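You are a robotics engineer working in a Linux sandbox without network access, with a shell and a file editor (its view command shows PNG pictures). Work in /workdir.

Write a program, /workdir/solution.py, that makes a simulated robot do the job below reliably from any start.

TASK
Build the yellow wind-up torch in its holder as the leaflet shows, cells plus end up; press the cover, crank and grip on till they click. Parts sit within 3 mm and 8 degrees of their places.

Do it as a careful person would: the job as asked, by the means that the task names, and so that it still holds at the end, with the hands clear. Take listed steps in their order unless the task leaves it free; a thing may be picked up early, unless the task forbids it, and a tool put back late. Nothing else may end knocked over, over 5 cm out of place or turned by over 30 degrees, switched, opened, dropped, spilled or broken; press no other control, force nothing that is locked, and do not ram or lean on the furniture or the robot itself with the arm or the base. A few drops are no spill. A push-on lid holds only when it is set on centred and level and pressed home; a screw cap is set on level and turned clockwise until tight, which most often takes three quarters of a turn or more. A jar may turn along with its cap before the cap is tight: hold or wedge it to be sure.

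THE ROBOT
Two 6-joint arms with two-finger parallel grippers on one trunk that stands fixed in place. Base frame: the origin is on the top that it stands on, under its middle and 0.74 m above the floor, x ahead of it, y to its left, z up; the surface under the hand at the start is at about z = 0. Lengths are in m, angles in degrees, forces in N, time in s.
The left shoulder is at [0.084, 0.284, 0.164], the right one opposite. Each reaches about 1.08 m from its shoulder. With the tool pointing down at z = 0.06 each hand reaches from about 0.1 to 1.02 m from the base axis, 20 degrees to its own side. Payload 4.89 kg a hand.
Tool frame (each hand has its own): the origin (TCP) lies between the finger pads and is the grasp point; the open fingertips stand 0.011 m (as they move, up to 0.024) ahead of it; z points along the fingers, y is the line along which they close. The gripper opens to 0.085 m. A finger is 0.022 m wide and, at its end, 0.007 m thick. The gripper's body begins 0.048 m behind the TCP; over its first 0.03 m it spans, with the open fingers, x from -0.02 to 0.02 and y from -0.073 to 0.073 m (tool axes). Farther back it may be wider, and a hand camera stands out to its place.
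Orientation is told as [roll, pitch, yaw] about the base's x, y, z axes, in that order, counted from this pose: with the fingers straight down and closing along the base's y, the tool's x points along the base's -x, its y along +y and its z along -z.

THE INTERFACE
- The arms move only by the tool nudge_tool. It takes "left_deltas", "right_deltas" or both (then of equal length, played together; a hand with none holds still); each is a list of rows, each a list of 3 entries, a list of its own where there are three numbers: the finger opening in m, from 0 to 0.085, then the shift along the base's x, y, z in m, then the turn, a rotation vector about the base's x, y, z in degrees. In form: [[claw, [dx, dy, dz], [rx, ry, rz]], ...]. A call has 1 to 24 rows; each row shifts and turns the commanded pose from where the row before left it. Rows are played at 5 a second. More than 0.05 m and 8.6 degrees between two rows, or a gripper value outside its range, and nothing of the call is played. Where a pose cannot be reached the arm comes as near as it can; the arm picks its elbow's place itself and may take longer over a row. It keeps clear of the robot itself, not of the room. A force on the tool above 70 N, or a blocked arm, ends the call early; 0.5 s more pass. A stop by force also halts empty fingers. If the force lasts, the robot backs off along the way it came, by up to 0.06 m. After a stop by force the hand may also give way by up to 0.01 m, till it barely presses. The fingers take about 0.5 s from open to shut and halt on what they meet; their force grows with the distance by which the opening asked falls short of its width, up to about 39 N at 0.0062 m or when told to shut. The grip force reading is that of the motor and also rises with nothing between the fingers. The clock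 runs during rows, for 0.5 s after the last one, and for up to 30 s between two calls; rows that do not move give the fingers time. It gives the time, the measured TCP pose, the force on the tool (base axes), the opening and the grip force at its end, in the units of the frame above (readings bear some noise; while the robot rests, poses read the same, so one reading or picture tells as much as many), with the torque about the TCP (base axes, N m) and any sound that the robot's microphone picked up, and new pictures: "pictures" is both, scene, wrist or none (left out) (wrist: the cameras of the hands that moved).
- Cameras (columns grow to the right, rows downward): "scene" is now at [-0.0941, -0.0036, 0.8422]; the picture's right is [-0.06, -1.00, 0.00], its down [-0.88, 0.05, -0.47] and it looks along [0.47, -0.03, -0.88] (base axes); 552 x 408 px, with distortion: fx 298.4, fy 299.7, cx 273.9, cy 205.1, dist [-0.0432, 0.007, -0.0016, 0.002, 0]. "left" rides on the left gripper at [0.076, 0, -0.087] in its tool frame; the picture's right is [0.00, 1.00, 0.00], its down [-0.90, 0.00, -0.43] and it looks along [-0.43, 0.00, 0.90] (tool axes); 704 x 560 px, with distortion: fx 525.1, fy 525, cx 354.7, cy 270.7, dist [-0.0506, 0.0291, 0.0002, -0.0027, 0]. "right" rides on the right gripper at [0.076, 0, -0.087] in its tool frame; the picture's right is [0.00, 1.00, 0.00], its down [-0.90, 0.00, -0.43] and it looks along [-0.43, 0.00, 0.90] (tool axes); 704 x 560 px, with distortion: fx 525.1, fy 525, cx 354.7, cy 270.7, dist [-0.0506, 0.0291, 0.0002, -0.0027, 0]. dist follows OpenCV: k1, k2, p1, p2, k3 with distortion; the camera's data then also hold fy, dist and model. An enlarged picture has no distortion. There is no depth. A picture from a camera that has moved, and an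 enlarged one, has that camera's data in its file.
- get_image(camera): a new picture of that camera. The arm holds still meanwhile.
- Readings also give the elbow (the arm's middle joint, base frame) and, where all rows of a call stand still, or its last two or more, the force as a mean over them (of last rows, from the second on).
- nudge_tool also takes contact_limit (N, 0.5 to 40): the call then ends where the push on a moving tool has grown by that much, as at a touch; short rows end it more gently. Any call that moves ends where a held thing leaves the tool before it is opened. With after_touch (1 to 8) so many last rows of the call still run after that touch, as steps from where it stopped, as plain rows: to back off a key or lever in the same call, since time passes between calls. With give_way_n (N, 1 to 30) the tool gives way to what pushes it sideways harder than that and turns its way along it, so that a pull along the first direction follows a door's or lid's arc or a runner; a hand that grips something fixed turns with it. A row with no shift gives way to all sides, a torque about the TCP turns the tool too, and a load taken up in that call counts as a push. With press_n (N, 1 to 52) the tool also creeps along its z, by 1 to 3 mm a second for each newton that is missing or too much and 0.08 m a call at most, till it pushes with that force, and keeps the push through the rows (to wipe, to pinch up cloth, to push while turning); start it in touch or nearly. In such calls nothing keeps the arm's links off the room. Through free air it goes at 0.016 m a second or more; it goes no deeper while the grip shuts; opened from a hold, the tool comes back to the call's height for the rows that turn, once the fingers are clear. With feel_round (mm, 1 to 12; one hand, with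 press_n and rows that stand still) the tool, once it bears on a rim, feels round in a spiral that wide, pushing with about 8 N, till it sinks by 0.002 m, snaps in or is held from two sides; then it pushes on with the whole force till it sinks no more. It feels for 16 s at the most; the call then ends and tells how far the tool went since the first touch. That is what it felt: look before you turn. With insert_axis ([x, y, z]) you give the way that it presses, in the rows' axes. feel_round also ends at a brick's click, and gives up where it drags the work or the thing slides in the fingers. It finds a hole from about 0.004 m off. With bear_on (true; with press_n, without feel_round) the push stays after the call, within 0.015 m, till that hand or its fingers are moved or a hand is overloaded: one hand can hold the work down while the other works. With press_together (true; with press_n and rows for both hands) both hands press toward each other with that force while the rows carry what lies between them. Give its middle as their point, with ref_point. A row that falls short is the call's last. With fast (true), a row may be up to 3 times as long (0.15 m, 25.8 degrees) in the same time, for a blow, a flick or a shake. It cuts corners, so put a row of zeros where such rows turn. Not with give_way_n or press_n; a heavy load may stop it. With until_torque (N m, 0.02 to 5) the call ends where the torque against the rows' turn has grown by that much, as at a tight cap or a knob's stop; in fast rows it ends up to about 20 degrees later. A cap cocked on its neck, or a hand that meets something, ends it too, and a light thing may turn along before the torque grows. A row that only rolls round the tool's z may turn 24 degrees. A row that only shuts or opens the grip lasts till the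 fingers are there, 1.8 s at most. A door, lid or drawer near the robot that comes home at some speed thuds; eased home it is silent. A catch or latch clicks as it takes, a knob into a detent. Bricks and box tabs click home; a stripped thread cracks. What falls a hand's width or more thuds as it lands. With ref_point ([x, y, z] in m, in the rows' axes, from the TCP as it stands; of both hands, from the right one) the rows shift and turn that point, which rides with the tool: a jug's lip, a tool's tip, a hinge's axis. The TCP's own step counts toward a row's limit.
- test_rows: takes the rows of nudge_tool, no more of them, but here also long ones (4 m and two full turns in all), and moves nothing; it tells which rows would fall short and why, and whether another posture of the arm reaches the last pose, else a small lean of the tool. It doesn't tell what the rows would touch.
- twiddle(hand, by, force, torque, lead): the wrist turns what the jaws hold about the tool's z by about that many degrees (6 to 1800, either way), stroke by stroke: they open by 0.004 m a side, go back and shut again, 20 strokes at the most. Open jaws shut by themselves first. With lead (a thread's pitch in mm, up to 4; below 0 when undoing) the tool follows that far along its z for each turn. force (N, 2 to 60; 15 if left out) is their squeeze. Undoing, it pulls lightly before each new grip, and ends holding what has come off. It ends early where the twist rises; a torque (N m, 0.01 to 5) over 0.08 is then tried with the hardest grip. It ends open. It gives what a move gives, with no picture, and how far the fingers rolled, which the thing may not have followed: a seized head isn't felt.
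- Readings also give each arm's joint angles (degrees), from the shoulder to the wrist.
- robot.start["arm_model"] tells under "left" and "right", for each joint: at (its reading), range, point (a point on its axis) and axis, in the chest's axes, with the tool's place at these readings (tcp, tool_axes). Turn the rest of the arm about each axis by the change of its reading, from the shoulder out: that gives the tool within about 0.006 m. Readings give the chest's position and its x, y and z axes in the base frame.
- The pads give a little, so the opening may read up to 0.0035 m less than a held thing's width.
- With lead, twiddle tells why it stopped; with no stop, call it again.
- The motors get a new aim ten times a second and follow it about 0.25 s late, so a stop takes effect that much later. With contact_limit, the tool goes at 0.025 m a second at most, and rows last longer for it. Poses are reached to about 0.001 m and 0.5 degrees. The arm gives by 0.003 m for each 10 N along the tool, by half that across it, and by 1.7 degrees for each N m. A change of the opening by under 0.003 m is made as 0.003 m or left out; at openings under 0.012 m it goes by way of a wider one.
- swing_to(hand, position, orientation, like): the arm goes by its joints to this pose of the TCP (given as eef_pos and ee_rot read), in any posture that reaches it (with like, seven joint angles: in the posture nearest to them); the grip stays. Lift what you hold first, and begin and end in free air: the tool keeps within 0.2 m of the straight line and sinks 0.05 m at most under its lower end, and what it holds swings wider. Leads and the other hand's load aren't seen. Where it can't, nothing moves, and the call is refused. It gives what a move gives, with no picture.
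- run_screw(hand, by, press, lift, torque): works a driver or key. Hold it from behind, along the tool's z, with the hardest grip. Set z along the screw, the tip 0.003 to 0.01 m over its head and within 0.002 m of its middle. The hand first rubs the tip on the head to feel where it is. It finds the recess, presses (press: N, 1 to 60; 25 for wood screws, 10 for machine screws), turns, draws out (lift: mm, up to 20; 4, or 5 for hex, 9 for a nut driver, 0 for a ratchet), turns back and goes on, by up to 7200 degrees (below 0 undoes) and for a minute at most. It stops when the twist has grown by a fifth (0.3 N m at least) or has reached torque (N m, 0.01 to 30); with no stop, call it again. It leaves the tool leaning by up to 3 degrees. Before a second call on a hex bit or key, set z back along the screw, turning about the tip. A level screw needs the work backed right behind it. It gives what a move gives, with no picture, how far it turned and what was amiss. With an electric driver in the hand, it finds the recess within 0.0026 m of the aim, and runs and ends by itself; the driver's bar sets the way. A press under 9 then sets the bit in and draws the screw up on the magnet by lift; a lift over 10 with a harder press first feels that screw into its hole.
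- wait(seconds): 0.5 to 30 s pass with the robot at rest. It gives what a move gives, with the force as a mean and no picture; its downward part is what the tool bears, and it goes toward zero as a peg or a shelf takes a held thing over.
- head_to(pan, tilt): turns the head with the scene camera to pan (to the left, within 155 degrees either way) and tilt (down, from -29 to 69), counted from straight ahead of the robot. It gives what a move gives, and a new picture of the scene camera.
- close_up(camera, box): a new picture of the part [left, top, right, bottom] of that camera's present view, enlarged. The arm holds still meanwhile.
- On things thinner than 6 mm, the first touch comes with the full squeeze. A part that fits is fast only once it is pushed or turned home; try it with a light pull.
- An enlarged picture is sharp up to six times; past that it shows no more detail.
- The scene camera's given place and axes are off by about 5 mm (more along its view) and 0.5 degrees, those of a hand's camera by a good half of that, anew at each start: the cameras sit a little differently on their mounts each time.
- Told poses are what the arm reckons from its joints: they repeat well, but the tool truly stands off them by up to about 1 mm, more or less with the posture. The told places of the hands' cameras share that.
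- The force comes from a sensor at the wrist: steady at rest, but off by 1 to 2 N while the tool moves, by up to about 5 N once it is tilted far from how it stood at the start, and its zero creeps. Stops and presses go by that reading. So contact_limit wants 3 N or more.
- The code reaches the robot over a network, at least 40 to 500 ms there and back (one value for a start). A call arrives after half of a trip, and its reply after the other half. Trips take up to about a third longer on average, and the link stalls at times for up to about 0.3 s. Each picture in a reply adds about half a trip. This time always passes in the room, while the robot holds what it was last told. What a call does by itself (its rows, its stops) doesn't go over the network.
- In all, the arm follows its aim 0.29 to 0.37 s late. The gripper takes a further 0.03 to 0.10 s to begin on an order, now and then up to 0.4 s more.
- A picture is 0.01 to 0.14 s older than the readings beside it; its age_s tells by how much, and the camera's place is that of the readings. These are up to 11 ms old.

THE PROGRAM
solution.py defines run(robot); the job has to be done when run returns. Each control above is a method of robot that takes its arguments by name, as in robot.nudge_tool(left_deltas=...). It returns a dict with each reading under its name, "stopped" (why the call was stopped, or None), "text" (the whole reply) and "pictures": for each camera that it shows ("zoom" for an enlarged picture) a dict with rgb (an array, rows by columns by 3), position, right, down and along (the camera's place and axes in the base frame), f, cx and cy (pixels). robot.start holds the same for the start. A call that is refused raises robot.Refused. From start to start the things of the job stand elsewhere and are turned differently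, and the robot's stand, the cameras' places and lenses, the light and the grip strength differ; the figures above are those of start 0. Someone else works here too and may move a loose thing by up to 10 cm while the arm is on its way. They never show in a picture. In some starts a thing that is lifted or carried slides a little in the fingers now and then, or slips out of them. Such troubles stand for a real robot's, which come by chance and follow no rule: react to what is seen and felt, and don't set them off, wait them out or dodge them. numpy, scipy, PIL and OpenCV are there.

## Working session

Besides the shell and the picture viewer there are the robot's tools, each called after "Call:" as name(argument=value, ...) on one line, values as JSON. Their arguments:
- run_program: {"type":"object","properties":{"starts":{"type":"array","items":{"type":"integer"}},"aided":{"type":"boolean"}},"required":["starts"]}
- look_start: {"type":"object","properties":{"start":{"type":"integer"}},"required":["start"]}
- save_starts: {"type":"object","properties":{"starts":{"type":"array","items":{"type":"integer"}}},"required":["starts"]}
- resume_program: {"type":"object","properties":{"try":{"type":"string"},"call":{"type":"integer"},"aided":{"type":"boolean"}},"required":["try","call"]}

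Start 0 reads:
clock: 0.0
left_eef_pos: [0.5836, 0.3779, 0.2919]
left_ee_rot: [0.0, 0.0, 0.0]
left_contact_force: [0.0, 0.0, 0.0]
left_ft_torque: [0.0, 0.0, 0.0]
left_gripper_width: 0.085
left_grasp_force: 0.1
left_joint angles: [-10.2, 2.6, 0.0, 95.3, 98.0, 90.0, -10.2]
left_elbow: [0.0809, 0.4168, 0.5889]
right_eef_pos: [0.5465, -0.1226, 0.2954]
right_ee_rot: [0.1, 0.0, 0.0]
right_contact_force: [0.0, 0.0, 0.0]
right_ft_torque: [0.0, 0.0, 0.0]
right_gripper_width: 0.085
right_grasp_force: 0.1
right_joint angles: [17.8, 8.8, 0.0, 88.1, 96.9, 89.9, 17.8]
right_elbow: [0.1198, -0.3939, 0.5841]
chest position: [0.0, 0.0, 0.164]
chest axes: [[1.0, -0.0002, 0.0], [0.0002, 1.0, 0.0], [0.0, 0.0, 1.0]]
head pan, tilt: [-3.1, 62.0]
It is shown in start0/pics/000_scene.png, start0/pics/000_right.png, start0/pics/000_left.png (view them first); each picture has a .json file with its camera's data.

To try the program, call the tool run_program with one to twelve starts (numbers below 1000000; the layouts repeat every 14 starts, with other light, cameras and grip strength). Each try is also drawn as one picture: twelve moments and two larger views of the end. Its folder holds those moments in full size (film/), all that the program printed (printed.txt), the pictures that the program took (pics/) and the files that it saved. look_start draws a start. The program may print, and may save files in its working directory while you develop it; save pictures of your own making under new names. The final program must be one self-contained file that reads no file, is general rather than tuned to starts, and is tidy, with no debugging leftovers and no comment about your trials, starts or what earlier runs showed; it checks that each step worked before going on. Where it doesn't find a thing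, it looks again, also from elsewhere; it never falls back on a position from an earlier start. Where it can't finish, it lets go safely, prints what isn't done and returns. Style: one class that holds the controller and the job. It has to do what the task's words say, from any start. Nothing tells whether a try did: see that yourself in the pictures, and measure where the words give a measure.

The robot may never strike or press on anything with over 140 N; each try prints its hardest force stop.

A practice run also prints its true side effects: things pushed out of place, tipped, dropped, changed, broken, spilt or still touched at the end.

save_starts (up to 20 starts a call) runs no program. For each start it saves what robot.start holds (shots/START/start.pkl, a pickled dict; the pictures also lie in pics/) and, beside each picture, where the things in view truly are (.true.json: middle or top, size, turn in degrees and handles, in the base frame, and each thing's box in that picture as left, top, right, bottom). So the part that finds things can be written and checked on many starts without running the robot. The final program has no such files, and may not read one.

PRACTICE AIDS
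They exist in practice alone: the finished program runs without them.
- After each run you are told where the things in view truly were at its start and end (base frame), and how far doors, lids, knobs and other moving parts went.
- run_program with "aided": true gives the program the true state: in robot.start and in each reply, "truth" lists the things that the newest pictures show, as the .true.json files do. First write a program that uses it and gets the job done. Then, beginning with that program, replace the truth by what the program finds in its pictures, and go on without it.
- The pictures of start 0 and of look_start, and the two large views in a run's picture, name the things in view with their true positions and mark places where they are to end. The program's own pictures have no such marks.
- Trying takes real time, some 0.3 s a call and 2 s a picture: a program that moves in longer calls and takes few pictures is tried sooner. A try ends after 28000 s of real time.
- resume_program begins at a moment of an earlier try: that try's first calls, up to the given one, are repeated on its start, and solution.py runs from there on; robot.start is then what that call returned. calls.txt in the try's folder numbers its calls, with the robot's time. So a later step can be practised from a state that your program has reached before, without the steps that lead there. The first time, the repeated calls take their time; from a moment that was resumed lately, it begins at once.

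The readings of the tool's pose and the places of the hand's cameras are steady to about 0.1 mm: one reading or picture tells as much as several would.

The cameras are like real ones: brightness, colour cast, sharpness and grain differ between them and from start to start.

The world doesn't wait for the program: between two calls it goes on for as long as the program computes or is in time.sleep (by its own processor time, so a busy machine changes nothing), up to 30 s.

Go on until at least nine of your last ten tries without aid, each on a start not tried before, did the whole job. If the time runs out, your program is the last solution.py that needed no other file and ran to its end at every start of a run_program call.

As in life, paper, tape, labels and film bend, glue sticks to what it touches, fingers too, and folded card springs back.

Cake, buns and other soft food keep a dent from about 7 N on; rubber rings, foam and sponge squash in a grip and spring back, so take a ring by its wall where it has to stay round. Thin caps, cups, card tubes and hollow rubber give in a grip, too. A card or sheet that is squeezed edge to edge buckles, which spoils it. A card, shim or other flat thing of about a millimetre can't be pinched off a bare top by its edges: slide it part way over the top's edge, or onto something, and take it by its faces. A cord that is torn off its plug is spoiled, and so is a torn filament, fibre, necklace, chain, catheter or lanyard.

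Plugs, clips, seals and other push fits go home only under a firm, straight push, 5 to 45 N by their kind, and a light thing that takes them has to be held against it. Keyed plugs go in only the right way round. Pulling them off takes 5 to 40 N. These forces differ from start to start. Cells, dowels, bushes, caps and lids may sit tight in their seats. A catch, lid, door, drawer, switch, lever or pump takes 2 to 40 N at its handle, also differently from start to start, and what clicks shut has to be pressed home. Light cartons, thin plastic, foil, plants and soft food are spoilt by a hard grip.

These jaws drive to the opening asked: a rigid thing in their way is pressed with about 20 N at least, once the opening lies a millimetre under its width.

```bash
cd /workdir; ls -laR . | head -60; cat start0/pics/*.json; nproc; python3 -V; python3 -c "import cv2, scipy, numpy; print(cv2.__version__, scipy.__version__, numpy.__version__)"; pip list 2>/dev/null
```

```text
.:
total 16
drwxr-xr-x  4 agent agent 4096 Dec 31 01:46 .
drwxr-xr-x 22 root  root  4096 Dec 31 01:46 ..
drwxr-xr-x  2 agent agent 4096 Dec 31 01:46 pics
drwxr-xr-x  3 agent agent 4096 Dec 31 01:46 start0

./pics:
total 8
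drwxr-xr-x 2 agent agent 4096 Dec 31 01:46 .
drwxr-xr-x 4 agent agent 4096 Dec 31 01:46 ..

./start0:
total 12
drwxr-xr-x 3 agent agent 4096 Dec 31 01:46 .
drwxr-xr-x 4 agent agent 4096 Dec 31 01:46 ..
drwxr-xr-x 2 agent agent 4096 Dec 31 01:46 pics

./start0/pics:
total 1108
drwxr-xr-x 2 agent agent   4096 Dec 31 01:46 .
drwxr-xr-x 3 agent agent   4096 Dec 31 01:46 ..
-rw-r--r-- 1 agent agent    275 Jan  1  1970 000_left.json
-rw-r--r-- 1 agent agent 427006 Jan  1  1970 000_left.png
-rw-r--r-- 1 agent agent    273 Jan  1  1970 000_right.json
-rw-r--r-- 1 agent agent 361560 Jan  1  1970 000_right.png
-rw-r--r-- 1 agent agent    278 Jan  1  1970 000_scene.json
-rw-r--r-- 1 agent agent 316614 Jan  1  1970 000_scene.png
{"position": [0.5068, 0.3784, 0.3791], "right": [-0.0002, 1.0, 0.0008], "down": [0.9034, -0.0001, 0.4289], "along": [0.4289, 0.0008, -0.9034], "f": 525.1, "cx": 354.7, "cy": 270.7, "fy": 525.0, "dist": [-0.0506, 0.0291, 0.0002, -0.0027, 0], "model": "radial", "age_s": 0.044}{"position": [0.4703, -0.1222, 0.382], "right": [-0.0002, 1.0, 0.0023], "down": [0.903, -0.0008, 0.4297], "along": [0.4297, 0.0022, -0.903], "f": 525.1, "cx": 354.7, "cy": 270.7, "fy": 525.0, "dist": [-0.0506, 0.0291, 0.0002, -0.0027, 0], "model": "radial", "age_s": 0.036}{"position": [-0.0941, -0.0036, 0.8422], "right": [-0.0551, -0.9985, 0.0], "down": [-0.8813, 0.0486, -0.4701], "along": [0.4693, -0.0259, -0.8826], "f": 298.4, "cx": 273.9, "cy": 205.1, "fy": 299.7, "dist": [-0.0432, 0.007, -0.0016, 0.002, 0], "model": "radial", "age_s": 0.037}2
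Python 3.13.15
4.12.0 1.16.1 2.3.5
```

View /workdir/start0/pics/000_scene.png

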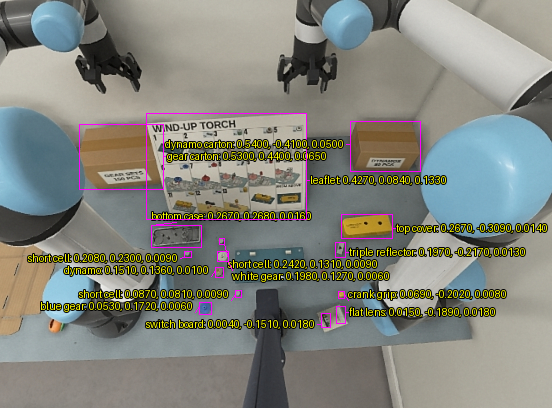

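View /workdir/start0/pics/000_right.png

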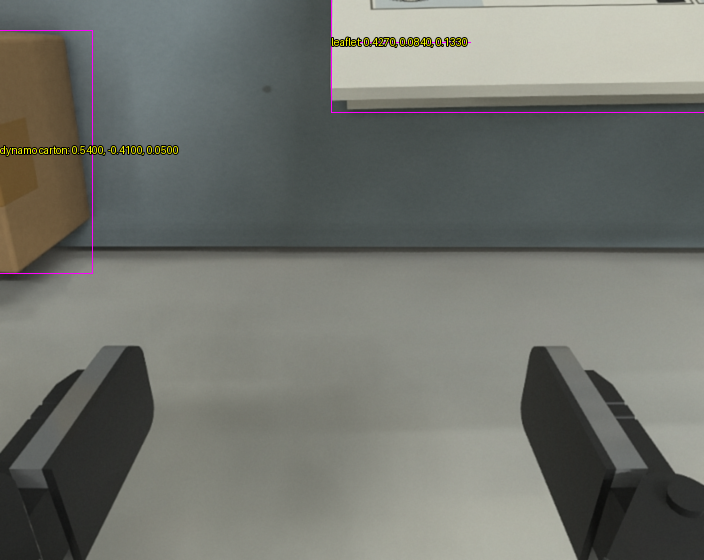

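View /workdir/start0/pics/000_left.png

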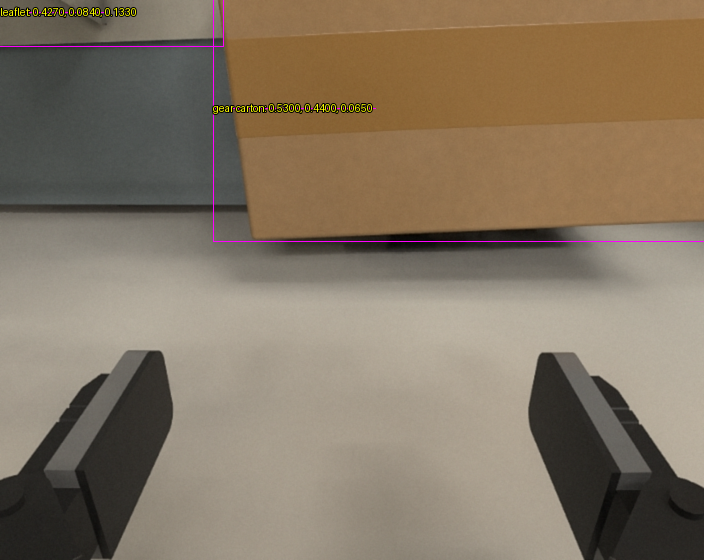

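Call:
save_starts(starts=[0,1,2,3,4,5,6,7,8,9,10,11,12,13])

```text
shots/0: start.pkl, pics/000_scene.true.json, pics/000_right.true.json, pics/000_left.true.json
shots/1: start.pkl, pics/000_scene.true.json, pics/000_right.true.json, pics/000_left.true.json
shots/2: start.pkl, pics/000_scene.true.json, pics/000_right.true.json, pics/000_left.true.json
shots/3: start.pkl, pics/000_scene.true.json, pics/000_right.true.json, pics/000_left.true.json
shots/4: start.pkl, pics/000_scene.true.json, pics/000_right.true.json, pics/000_left.true.json
shots/5: start.pkl, pics/000_scene.true.json, pics/000_right.true.json, pics/000_left.true.json
shots/6: start.pkl, pics/000_scene.true.json, pics/000_right.true.json, pics/000_left.true.json
shots/7: start.pkl, pics/000_scene.true.json, pics/000_right.true.json, pics/000_left.true.json
shots/8: start.pkl, pics/000_scene.true.json, pics/000_right.true.json, pics/000_left.true.json
shots/9: start.pkl, pics/000_scene.true.json, pics/000_right.true.json, pics/000_left.true.json
shots/10: start.pkl, pics/000_scene.true.json, pics/000_right.true.json, pics/000_left.true.json
shots/11: start.pkl, pics/000_scene.true.json, pics/000_right.true.json, pics/000_left.true.json
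shots/12: start.pkl, pics/000_scene.true.json, pics/000_right.true.json, pics/000_left.true.json
shots/13: start.pkl, pics/000_scene.true.json, pics/000_right.true.json, pics/000_left.true.json
```

```bash
cd /workdir; cat > solution.py <<'EOF'
import numpy as np
from PIL import Image
def run(robot):
    print({k:(v if k not in('pictures',) else None) for k,v in robot.start.items()})
    for i,b in enumerate([[140,105,320,230],[145,110,235,175],[220,110,310,175],[150,160,240,225],[220,160,310,225],[145,215,245,290],[180,260,280,335],[225,225,315,290],[310,200,400,268],[290,275,380,342]]):
        r=robot.close_up(camera='scene',box=b)
        print(r['text'])
        print({k:v for k,v in r['pictures']['zoom'].items() if k!='rgb'}, r['pictures']['zoom']['rgb'].shape)
EOF
```

```text
(no output)
```

Call:
run_program(starts=[0], aided=true)

```text
start 0: the program ran to its end; ended at 1 s after 10 calls; force stops 0; side effects: none; picture: runs/002_start0/film.png
truly, at the start (base frame, m): bottom case middle [0.267, 0.268, 0.016], turned -87.0 degrees; short cell middle [0.087, 0.081, 0.009], turned -103.0 degrees; short cell middle [0.242, 0.131, 0.009], turned -32.0 degrees; short cell middle [0.208, 0.23, 0.009], turned 35.0 degrees; dynamo middle [0.151, 0.136, 0.01], turned -91.0 degrees; white gear middle [0.198, 0.127, 0.006], turned -83.0 degrees; blue gear middle [0.053, 0.172, 0.006], turned -63.0 degrees; switch board middle [0.004, -0.151, 0.018], turned -74.0 degrees; triple reflector middle [0.197, -0.217, 0.013], turned -111.0 degrees; flat lens middle [0.015, -0.189, 0.018], turned -74.0 degrees; top cover middle [0.267, -0.309, 0.014], turned -87.0 degrees; crank grip middle [0.069, -0.202, 0.008], turned -87.0 degrees; gear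 carton middle [0.53, 0.44, 0.065], turned -87.0 degrees; leaflet middle [0.427, 0.084, 0.133], turned -88.0 degrees; dynamo carton middle [0.54, -0.41, 0.05], turned -94.0 degrees
truly, at the end (base frame, m): bottom case middle [0.267, 0.268, 0.016], turned -87.0 degrees; short cell middle [0.087, 0.081, 0.009], turned -103.0 degrees; short cell middle [0.242, 0.131, 0.009], turned -32.0 degrees; short cell middle [0.208, 0.23, 0.009], turned 35.0 degrees; dynamo middle [0.151, 0.136, 0.01], turned -91.0 degrees; white gear middle [0.198, 0.127, 0.006], turned -83.0 degrees; blue gear middle [0.053, 0.172, 0.006], turned -63.0 degrees; switch board middle [0.004, -0.151, 0.018], turned -74.0 degrees; triple reflector middle [0.197, -0.217, 0.013], turned -111.0 degrees; flat lens middle [0.015, -0.189, 0.018], turned -74.0 degrees; top cover middle [0.267, -0.309, 0.014], turned -87.0 degrees; crank grip middle [0.069, -0.202, 0.008], turned -87.0 degrees; gear carton middle [0.53, 0.44, 0.065], turned -87.0 degrees; leaflet middle [0.427, 0.084, 0.133], turned -88.0 degrees; dynamo carton middle [0.54, -0.41, 0.05], turned -94.0 degrees
'along': array([ 0.4694, -0.0258, -0.8826]), 'f': 1794.5, 'cx': 786.3, 'cy': 583.7, 'age_s': 0.045} (411, 552, 3)
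6.10 times; it has an f, cx and cy of its own
{'position': array([-0.0941, -0.0037,  0.8422]), 'right': array([-0.0549, -0.9985,  0.    ]), 'down': array([-0.8813,  0.0485, -0.4701]), 'along': array([ 0.4694, -0.0258, -0.8826]), 'f': 1821.5, 'cx': 331.1, 'cy': 587.0, 'age_s': 0.052} (411, 552, 3)
6.05 times; it has an f, cx and cy of its own
{'position': array([-0.0941, -0.0037,  0.8422]), 'right': array([-0.0549, -0.9985,  0.    ]), 'down': array([-0.8813,  0.0485, -0.4701]), 'along': array([ 0.4694, -0.0258, -0.8826]), 'f': 1804.5, 'cx': 757.2, 'cy': 281.1, 'age_s': 0.046} (411, 552, 3)
6.12 times; it has an f, cx and cy of its own
{'position': array([-0.0941, -0.0037,  0.8422]), 'right': array([-0.0549, -0.9985,  0.    ]), 'down': array([-0.8813,  0.0485, -0.4701]), 'along': array([ 0.4694, -0.0258, -0.8826]), 'f': 1826.7, 'cx': 331.0, 'cy': 282.1, 'age_s': 0.04} (411, 552, 3)
5.40 times; it has an f, cx and cy of its own
{'position': array([-0.0941, -0.0037,  0.8422]), 'right': array([-0.0549, -0.9985,  0.    ]), 'down': array([-0.8813,  0.0485, -0.4701]), 'along': array([ 0.4694, -0.0258, -0.8826]), 'f': 1612.7, 'cx': 707.6, 'cy': -53.6, 'age_s': 0.047} (411, 552, 3)
5.36 times; it has an f, cx and cy of its own
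{'position': array([-0.0941, -0.0037,  0.8422]), 'right': array([-0.0549, -0.9985,  0.    ]), 'down': array([-0.8813,  0.0485, -0.4701]), 'along': array([ 0.4694, -0.0258, -0.8826]), 'f': 1598.3, 'cx': 515.3, 'cy': -293.4, 'age_s': 0.054} (411, 552, 3)
6.10 times; it has an f, cx and cy of its own
{'position': array([-0.0941, -0.0037,  0.8422]), 'right': array([-0.0549, -0.9985,  0.    ]), 'down': array([-0.8813,  0.0485, -0.4701]), 'along': array([ 0.4694, -0.0258, -0.8826]), 'f': 1819.8, 'cx': 300.6, 'cy': -114.7, 'age_s': 0.038} (411, 552, 3)
6.01 times; it has an f, cx and cy of its own
{'position': array([-0.0941, -0.0037,  0.8422]), 'right': array([-0.0549, -0.9985,  0.    ]), 'down': array([-0.8813,  0.0485, -0.4701]), 'along': array([ 0.4694, -0.0258, -0.8826]), 'f': 1793.9, 'cx': -214.4, 'cy': 30.1, 'age_s': 0.036} (411, 552, 3)
5.99 times; it has an f, cx and cy of its own
{'position': array([-0.0941, -0.0037,  0.8422]), 'right': array([-0.0549, -0.9985,  0.    ]), 'down': array([-0.8813,  0.0485, -0.4701]), 'along': array([ 0.4694, -0.0258, -0.8826]), 'f': 1787.2, 'cx': -94.1, 'cy': -418.6, 'age_s': 0.043} (411, 552, 3)
```

```bash
cd /workdir; ls -R runs | head -80; head -c 9000 runs/002_start0/printed.txt; cat shots/0/pics/000_scene.true.json
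```

```text
runs:
002_start0

runs/002_start0:
calls.txt
film
film.png
pics
printed.txt
solution.py

runs/002_start0/film:
00_0s.png
01_0s.png
02_0s.png
03_0s.png
04_0s.png
05_0s.png
06_1s.png
07_1s.png
08_1s.png
09_1s.png
10_1s.png
11_1s.png

runs/002_start0/pics:
000_left.json
000_left.png
000_right.json
000_right.png
000_scene.json
000_scene.png
001_zoom.json
001_zoom.png
002_zoom.json
002_zoom.png
003_zoom.json
003_zoom.png
004_zoom.json
004_zoom.png
005_zoom.json
005_zoom.png
006_zoom.json
006_zoom.png
007_zoom.json
007_zoom.png
008_zoom.json
008_zoom.png
009_zoom.json
009_zoom.png
010_zoom.json
010_zoom.png
{'stopped': None, 'text': 'clock: 0.0\nleft_eef_pos: [0.5836, 0.3779, 0.2919]\nleft_ee_rot: [0.0, 0.0, 0.0]\nleft_contact_force: [0.0, 0.0, 0.0]\nleft_ft_torque: [0.0, 0.0, 0.0]\nleft_gripper_width: 0.085\nleft_grasp_force: 0.1\nleft_joint angles: [-10.2, 2.6, 0.0, 95.3, 98.0, 90.0, -10.2]\nleft_elbow: [0.0809, 0.4168, 0.5889]\nright_eef_pos: [0.5465, -0.1226, 0.2954]\nright_ee_rot: [0.1, 0.0, 0.0]\nright_contact_force: [0.0, 0.0, 0.0]\nright_ft_torque: [0.0, 0.0, 0.0]\nright_gripper_width: 0.085\nright_grasp_force: 0.1\nright_joint angles: [17.8, 8.8, 0.0, 88.1, 96.9, 89.9, 17.8]\nright_elbow: [0.1198, -0.3939, 0.5841]\nchest position: [0.0, 0.0, 0.164]\nchest axes: [[1.0, -0.0002, 0.0], [0.0002, 1.0, 0.0], [0.0, 0.0, 1.0]]\nhead pan, tilt: [-3.1, 62.0]', 'clock': 0.0, 'left_eef_pos': [0.5836, 0.3779, 0.2919], 'left_ee_rot': [0.0, 0.0, 0.0], 'left_contact_force': [0.0, 0.0, 0.0], 'left_ft_torque': [0.0, 0.0, 0.0], 'left_gripper_width': 0.085, 'left_grasp_force': 0.1, 'left_joint angles': [-10.2, 2.6, 0.0, 95.3, 98.0, 90.0, -10.2], 'left_elbow': [0.0809, 0.4168, 0.5889], 'right_eef_pos': [0.5465, -0.1226, 0.2954], 'right_ee_rot': [0.1, 0.0, 0.0], 'right_contact_force':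 [0.0, 0.0, 0.0], 'right_ft_torque': [0.0, 0.0, 0.0], 'right_gripper_width': 0.085, 'right_grasp_force': 0.1, 'right_joint angles': [17.8, 8.8, 0.0, 88.1, 96.9, 89.9, 17.8], 'right_elbow': [0.1198, -0.3939, 0.5841], 'chest position': [0.0, 0.0, 0.164], 'chest axes': [[1.0, -0.0002, 0.0], [0.0002, 1.0, 0.0], [0.0, 0.0, 1.0]], 'head pan, tilt': [-3.1, 62.0], 'truth': [{'name': 'bottom case', 'centre': [0.267, 0.268, 0.016], 'size': [0.145, 0.056, 0.032], 'yaw': -87.0, 'tilt': 0, 'foot_top_z': [0.0, 0.032]}, {'name': 'short cell', 'centre': [0.087, 0.081, 0.009], 'size': [0.014, 0.014, 0.017], 'yaw': -103.0, 'tilt': 0, 'foot_top_z': [0.0, 0.017]}, {'name': 'short cell', 'centre': [0.242, 0.131, 0.009], 'size': [0.014, 0.014, 0.017], 'yaw': -32.0, 'tilt': 0, 'foot_top_z': [0.0, 0.017]}, {'name': 'short cell', 'centre': [0.208, 0.23, 0.009], 'size': [0.014, 0.014, 0.017], 'yaw': 35.0, 'tilt': 0, 'foot_top_z': [0.0, 0.017]}, {'name': 'dynamo', 'centre': [0.151, 0.136, 0.01], 'size': [0.024, 0.024, 0.02], 'yaw': -91.0, 'tilt': 0, 'foot_top_z': [0.0, 0.02]}, {'name': 'white gear', 'centre': [0.198, 0.127, 0.006], 'size': [0.029, 0.029, 0.012], 'yaw': -83.0, 'tilt': 0, 'foot_top_z': [0.0, 0.012]}, {'name': 'blue gear', 'centre': [0.053, 0.172, 0.006], 'size': [0.031, 0.031, 0.012], 'yaw': -63.0, 'tilt': 0, 'foot_top_z': [0.0, 0.012]}, {'name': 'switch board', 'centre': [0.004, -0.151, 0.018], 'size': [0.008, 0.034, 0.028], 'yaw': -74.0, 'tilt': 0, 'foot_top_z': [0.004, 0.032]}, {'name': 'triple reflector', 'centre': [0.197, -0.217, 0.013], 'size': [0.015, 0.036, 0.026], 'yaw': -111.0, 'tilt': 0, 'foot_top_z': [0.0, 0.026]}, {'name': 'flat lens', 'centre': [0.015, -0.189, 0.018], 'size': [0.006, 0.038, 0.028], 'yaw': -74.0, 'tilt': 0, 'foot_top_z': [0.004, 0.032]}, {'name': 'top cover',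 'centre': [0.267, -0.309, 0.014], 'size': [0.145, 0.056, 0.027], 'yaw': -87.0, 'tilt': 0, 'foot_top_z': [0.0, 0.027]}, {'name': 'crank grip', 'centre': [0.069, -0.202, 0.008], 'size': [0.014, 0.014, 0.016], 'yaw': -87.0, 'tilt': 0, 'foot_top_z': [0.0, 0.016]}, {'name': 'gear carton', 'centre': [0.53, 0.44, 0.065], 'size': [0.24, 0.15, 0.13], 'yaw': -87.0, 'tilt': 0, 'foot_top_z': [0.0, 0.13]}, {'name': 'leaflet', 'centre': [0.427, 0.084, 0.133], 'size': [0.42, 0.193, 0.265], 'yaw': -88.0, 'tilt': 0, 'foot_top_z': [0.0, 0.265]}, {'name': 'dynamo carton', 'centre': [0.54, -0.41, 0.05], 'size': [0.19, 0.13, 0.1], 'yaw': -94.0, 'tilt': 0, 'foot_top_z': [0.0, 0.1]}], 'pictures': None, 'arm_model': {'left': {'at': [-10.18, 2.65, 0.0, 95.33, 97.96, 90.0, -10.16], 'range': [[-170.0, 170.0], [-95.0, 112.0], [0.0, 0.0], [2.0, 164.0], [-66.0, 273.0], [-170.0, 170.0], [-175.0, 175.0]], 'point': [[0.06, 0.42, 0.0], [0.0844, 0.2842, 0.0], [0.0844, 0.2842, 0.0], [0.0805, 0.4166, 0.4246], [0.4626, 0.4852, 0.3702], [0.4851, 0.3602, 0.3702], [0.5835, 0.3779, 0.2702]], 'axis': [[0.0, 0.0, -1.0], [-0.1768, 0.9842, 0.0], [0.0, 0.0, 0.0], [-0.1768, 0.9842, 0.0], [0.1768, -0.9842, 0.0], [0.9842, 0.1768, -0.0002], [0.0002, 0.0, 1.0]], 'slides': [False, False, False, False, False, False, False], 'tcp': [0.5835, 0.3779, 0.1282], 'tool_axes': [[-1.0, -0.0003, 0.0002], [-0.0003, 1.0, 0.0], [-0.0002, 0.0, -1.0]]}, 'right': {'at': [17.82, 8.78, 0.0, 88.07, 96.92, 89.92, 17.81], 'range': [[-170.0, 170.0], [-95.0, 112.0], [0.0, 0.0], [2.0, 164.0], [-66.0, 273.0], [-170.0, 170.0], [-175.0, 175.0]], 'point': [[0.06, -0.42, 0.0], [0.0178, -0.2886, 0.0], [0.0178, -0.2886, 0.0], [0.1196, -0.3935, 0.4201], [0.4902, -0.2744, 0.3733], [0.4513, -0.1535, 0.3733], [0.5466, -0.1227, 0.2734]], 'axis': [[0.0, 0.0,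 1.0], [-0.306, 0.952, 0.0], [0.0, 0.0, 0.0], [-0.306, 0.952, 0.0], [0.306, -0.952, 0.0], [-0.952, -0.306, -0.0011], [0.0006, 0.0017, -1.0]], 'slides': [False, False, False, False, False, False, False], 'tcp': [0.5467, -0.1225, 0.1313], 'tool_axes': [[-1.0, -0.0002, -0.0006], [-0.0002, 1.0, 0.0017], [0.0006, 0.0017, -1.0]]}}}
3.03 times; it has an f, cx and cy of its own
{'position': array([-0.0941, -0.0037,  0.8422]), 'right': array([-0.0549, -0.9985,  0.    ]), 'down': array([-0.8813,  0.0485, -0.4701]), 'along': array([ 0.4694, -0.0258, -0.8826]), 'f': 904.0, 'cx': 411.8, 'cy': 320.0, 'age_s': 0.028} (411, 552, 3)
6.01 times; it has an f, cx and cy of its own
{'position': array([-0.0941, -0.0037,  0.8422]), 'right': array([-0.0549, -0.9985,  0.    ]), 'down': array([-0.8813,  0.0484, -0.4701]), 'along': array([ 0.4694, -0.0258, -0.8826]), 'f': 1794.5, 'cx': 786.3, 'cy': 583.7, 'age_s': 0.045} (411, 552, 3)
6.10 times; it has an f, cx and cy of its own
{'position': array([-0.0941, -0.0037,  0.8422]), 'right': array([-0.0549, -0.9985,  0.    ]), 'down': array([-0.8813,  0.0485, -0.4701]), 'along': array([ 0.4694, -0.0258, -0.8826]), 'f': 1821.5, 'cx': 331.1, 'cy': 587.0, 'age_s': 0.052} (411, 552, 3)
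6.05 times; it has an f, cx and cy of its own
{'position': array([-0.0941, -0.0037,  0.8422]), 'right': array([-0.0549, -0.9985,  0.    ]), 'down': array([-0.8813,  0.0485, -0.4701]), 'along': array([ 0.4694, -0.0258, -0.8826]), 'f': 1804.5, 'cx': 757.2, 'cy': 281.1, 'age_s': 0.046} (411, 552, 3)
6.12 times; it has an f, cx and cy of its own
{'position': array([-0.0941, -0.0037,  0.8422]), 'right': array([-0.0549, -0.9985,  0.    ]), 'down': array([-0.8813,  0.0485, -0.4701]), 'along': array([ 0.4694, -0.0258, -0.8826]), 'f': 1826.7, 'cx': 331.0, 'cy': 282.1, 'age_s': 0.04} (411, 552, 3)
5.40 times; it has an f, cx and cy of its own
{'position': array([-0.0941, -0.0037,  0.8422]), 'right': array([-0.0549, -0.9985,  0.    ]), 'down': array([-0.8813,  0.0485, -0.4701]), 'along': array([ 0.4694, -0.0258, -0.8826]), 'f': 1612.7, 'cx': 707.6, 'cy': -53.6, 'age_s': 0.047} (411, 552, 3)
5.36 times; it has an f, cx and cy of its own
{'position': array([-0.0941, -0.0037,  0.8422]), 'right': array([-0.0549, -0.9985,  0.    ]), 'down': array([-0.8813,  0.0485, -0.4701]), 'along': array([ 0.4694, -0.0258, -0.8826]), 'f': 1598.3, 'cx': 515.3, 'cy': -293.4, 'age_s': 0.054} (411, 552, 3)
6.10 times; it has an f, cx and cy of its own
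{'position': array([-0.0941, -0.0037,  0.8422]), 'right': array([-0.0549, -0.9985,  0.    ]), 'down': array([-0.8813,  0.0485, -0.4701]), 'along': array([ 0.4694, -0.0258, -0.8826]), 'f': 1819.8, 'cx': 300.6, 'cy': -114.7, 'age_s': 0.038} (411, 552, 3)
6.01 times; it has an f, cx and cy of its own
{'position': array([-0.0941, -0.0037,  0.8422]), 'right': array([-0.0549, -0.9985,  0.    ]), 'down': array([-0.8813,  0.0485, -0.4701]), 'along': array([ 0.4694, -0.0258, -0.8826]), 'f': 1793.9, 'cx': -214.4, 'cy': 30.1, 'age_s': 0.036} (411, 552, 3)
5.99 times; it has an f, cx and cy of its own
{'position': array([-0.0941, -0.0037,  0.8422]), 'right': array([-0.0549, -0.9985,  0.    ]), 'down': array([-0.8813,  0.0485, -0.4701]), 'along': array([ 0.4694, -0.0258, -0.8826]), 'f': 1787.2, 'cx': -94.1, 'cy': -418.6, 'age_s': 0.043} (411, 552, 3)
{"time_s": 0.0, "things": [{"name": "bottom case", "centre": [0.267, 0.268, 0.016], "size": [0.145, 0.056, 0.032], "yaw": -87.0, "tilt": 0, "foot_top_z": [0.0, 0.032], "box": [151, 225, 201, 247]}, {"name": "short cell", "centre": [0.087, 0.081, 0.009], "size": [0.014, 0.014, 0.017], "yaw": -103.0, "tilt": 0, "foot_top_z": [0.0, 0.017], "box": [235, 290, 241, 297]}, {"name": "short cell", "centre": [0.242, 0.131, 0.009], "size": [0.014, 0.014, 0.017], "yaw": -32.0, "tilt": 0, "foot_top_z": [0.0, 0.017], "box": [219, 238, 224, 244]}, {"name": "short cell", "centre": [0.208, 0.23, 0.009], "size": [0.014, 0.014, 0.017], "yaw": 35.0, "tilt": 0, "foot_top_z": [0.0, 0.017], "box": [184, 251, 191, 257]}, {"name": "dynamo", "centre": [0.151, 0.136, 0.01], "size": [0.024, 0.024, 0.02], "yaw": -91.0, "tilt": 0, "foot_top_z": [0.0, 0.02], "box": [215, 267, 223, 277]}, {"name": "white gear", "centre": [0.198, 0.127, 0.006], "size": [0.029, 0.029, 0.012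], "yaw": -83.0, "tilt": 0, "foot_top_z": [0.0, 0.012], "box": [217, 251, 228, 261]}, {"name": "blue gear", "centre": [0.053, 0.172, 0.006], "size": [0.031, 0.031, 0.012], "yaw": -63.0, "tilt": 0, "foot_top_z": [0.0, 0.012], "box": [199, 302, 211, 314]}, {"name": "switch board", "centre": [0.004, -0.151, 0.018], "size": [0.008, 0.034, 0.028], "yaw": -74.0, "tilt": 0, "foot_top_z": [0.004, 0.032], "box": [321, 313, 330, 327]}, {"name": "triple reflector", "centre": [0.197, -0.217, 0.013], "size": [0.015, 0.036, 0.026], "yaw": -111.0, "tilt": 0, "foot_top_z": [0.0, 0.026], "box": [335, 242, 345, 257]}, {"name": "flat lens", "centre": [0.015, -0.189, 0.018], "size": [0.006, 0.038, 0.028], "yaw": -74.0, "tilt": 0, "foot_top_z": [0.004, 0.032], "box": [336, 306, 345, 323]}, {"name": "top cover", "centre": [0.267, -0.309, 0.014], "size": [0.145, 0.056, 0.027], "yaw": -87.0, "tilt": 0, "foot_top_z": [0.0, 0.027], "box": [341, 214, 392, 238]}, {"name": "crank grip", "centre": [0.069, -0.202, 0.008], "size": [0.014, 0.014, 0.016], "yaw": -87.0, "tilt": 0, "foot_top_z": [0.0, 0.016], "box": [338, 291, 344, 298]}, {"name": "gear carton", "centre": [0.53, 0.44, 0.065], "size": [0.24, 0.15, 0.13], "yaw": -87.0, "tilt": 0, "foot_top_z": [0.0, 0.13], "box": [79, 124, 163, 189]}, {"name": "leaflet", "centre": [0.427, 0.084, 0.133], "size": [0.42, 0.193, 0.265], "yaw": -88.0, "tilt": 0, "foot_top_z": [0.0, 0.265], "box": [146, 113, 306, 219]}, {"name": "dynamo carton", "centre": [0.54, -0.41, 0.05], "size": [0.19, 0.13, 0.1], "yaw": -94.0, "tilt": 0, "foot_top_z": [0.0, 0.1], "box": [350, 121, 420, 171]}]}
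```

```bash
cd /workdir; mkdir -p tmp; cat > mont.py <<'EOF'
import sys
from PIL import Image
def mont(files,out,cols=2,scale=1.0):
    ims=[Image.open(f).convert('RGB') for f in files]
    ims=[i.resize((int(i.width*scale),int(i.height*scale)),Image.LANCZOS) for i in ims]
    w=max(i.width for i in ims);h=max(i.height for i in ims)
    rows=(len(ims)+cols-1)//cols
    M=Image.new('RGB',(w*cols,h*rows))
    for k,i in enumerate(ims): M.paste(i,((k%cols)*w,(k//cols)*h))
    M.save(out)
if __name__=='__main__':
    mont(sys.argv[4:],sys.argv[1],int(sys.argv[2]),float(sys.argv[3]))
EOF
P=runs/002_start0/pics; python3 mont.py tmp/a.png 2 1.5 $P/00[2-5]_zoom.png; python3 mont.py tmp/b.png 3 1 $P/001_zoom.png $P/00[6-9]_zoom.png $P/010_zoom.png
```

```text
(no output)
```

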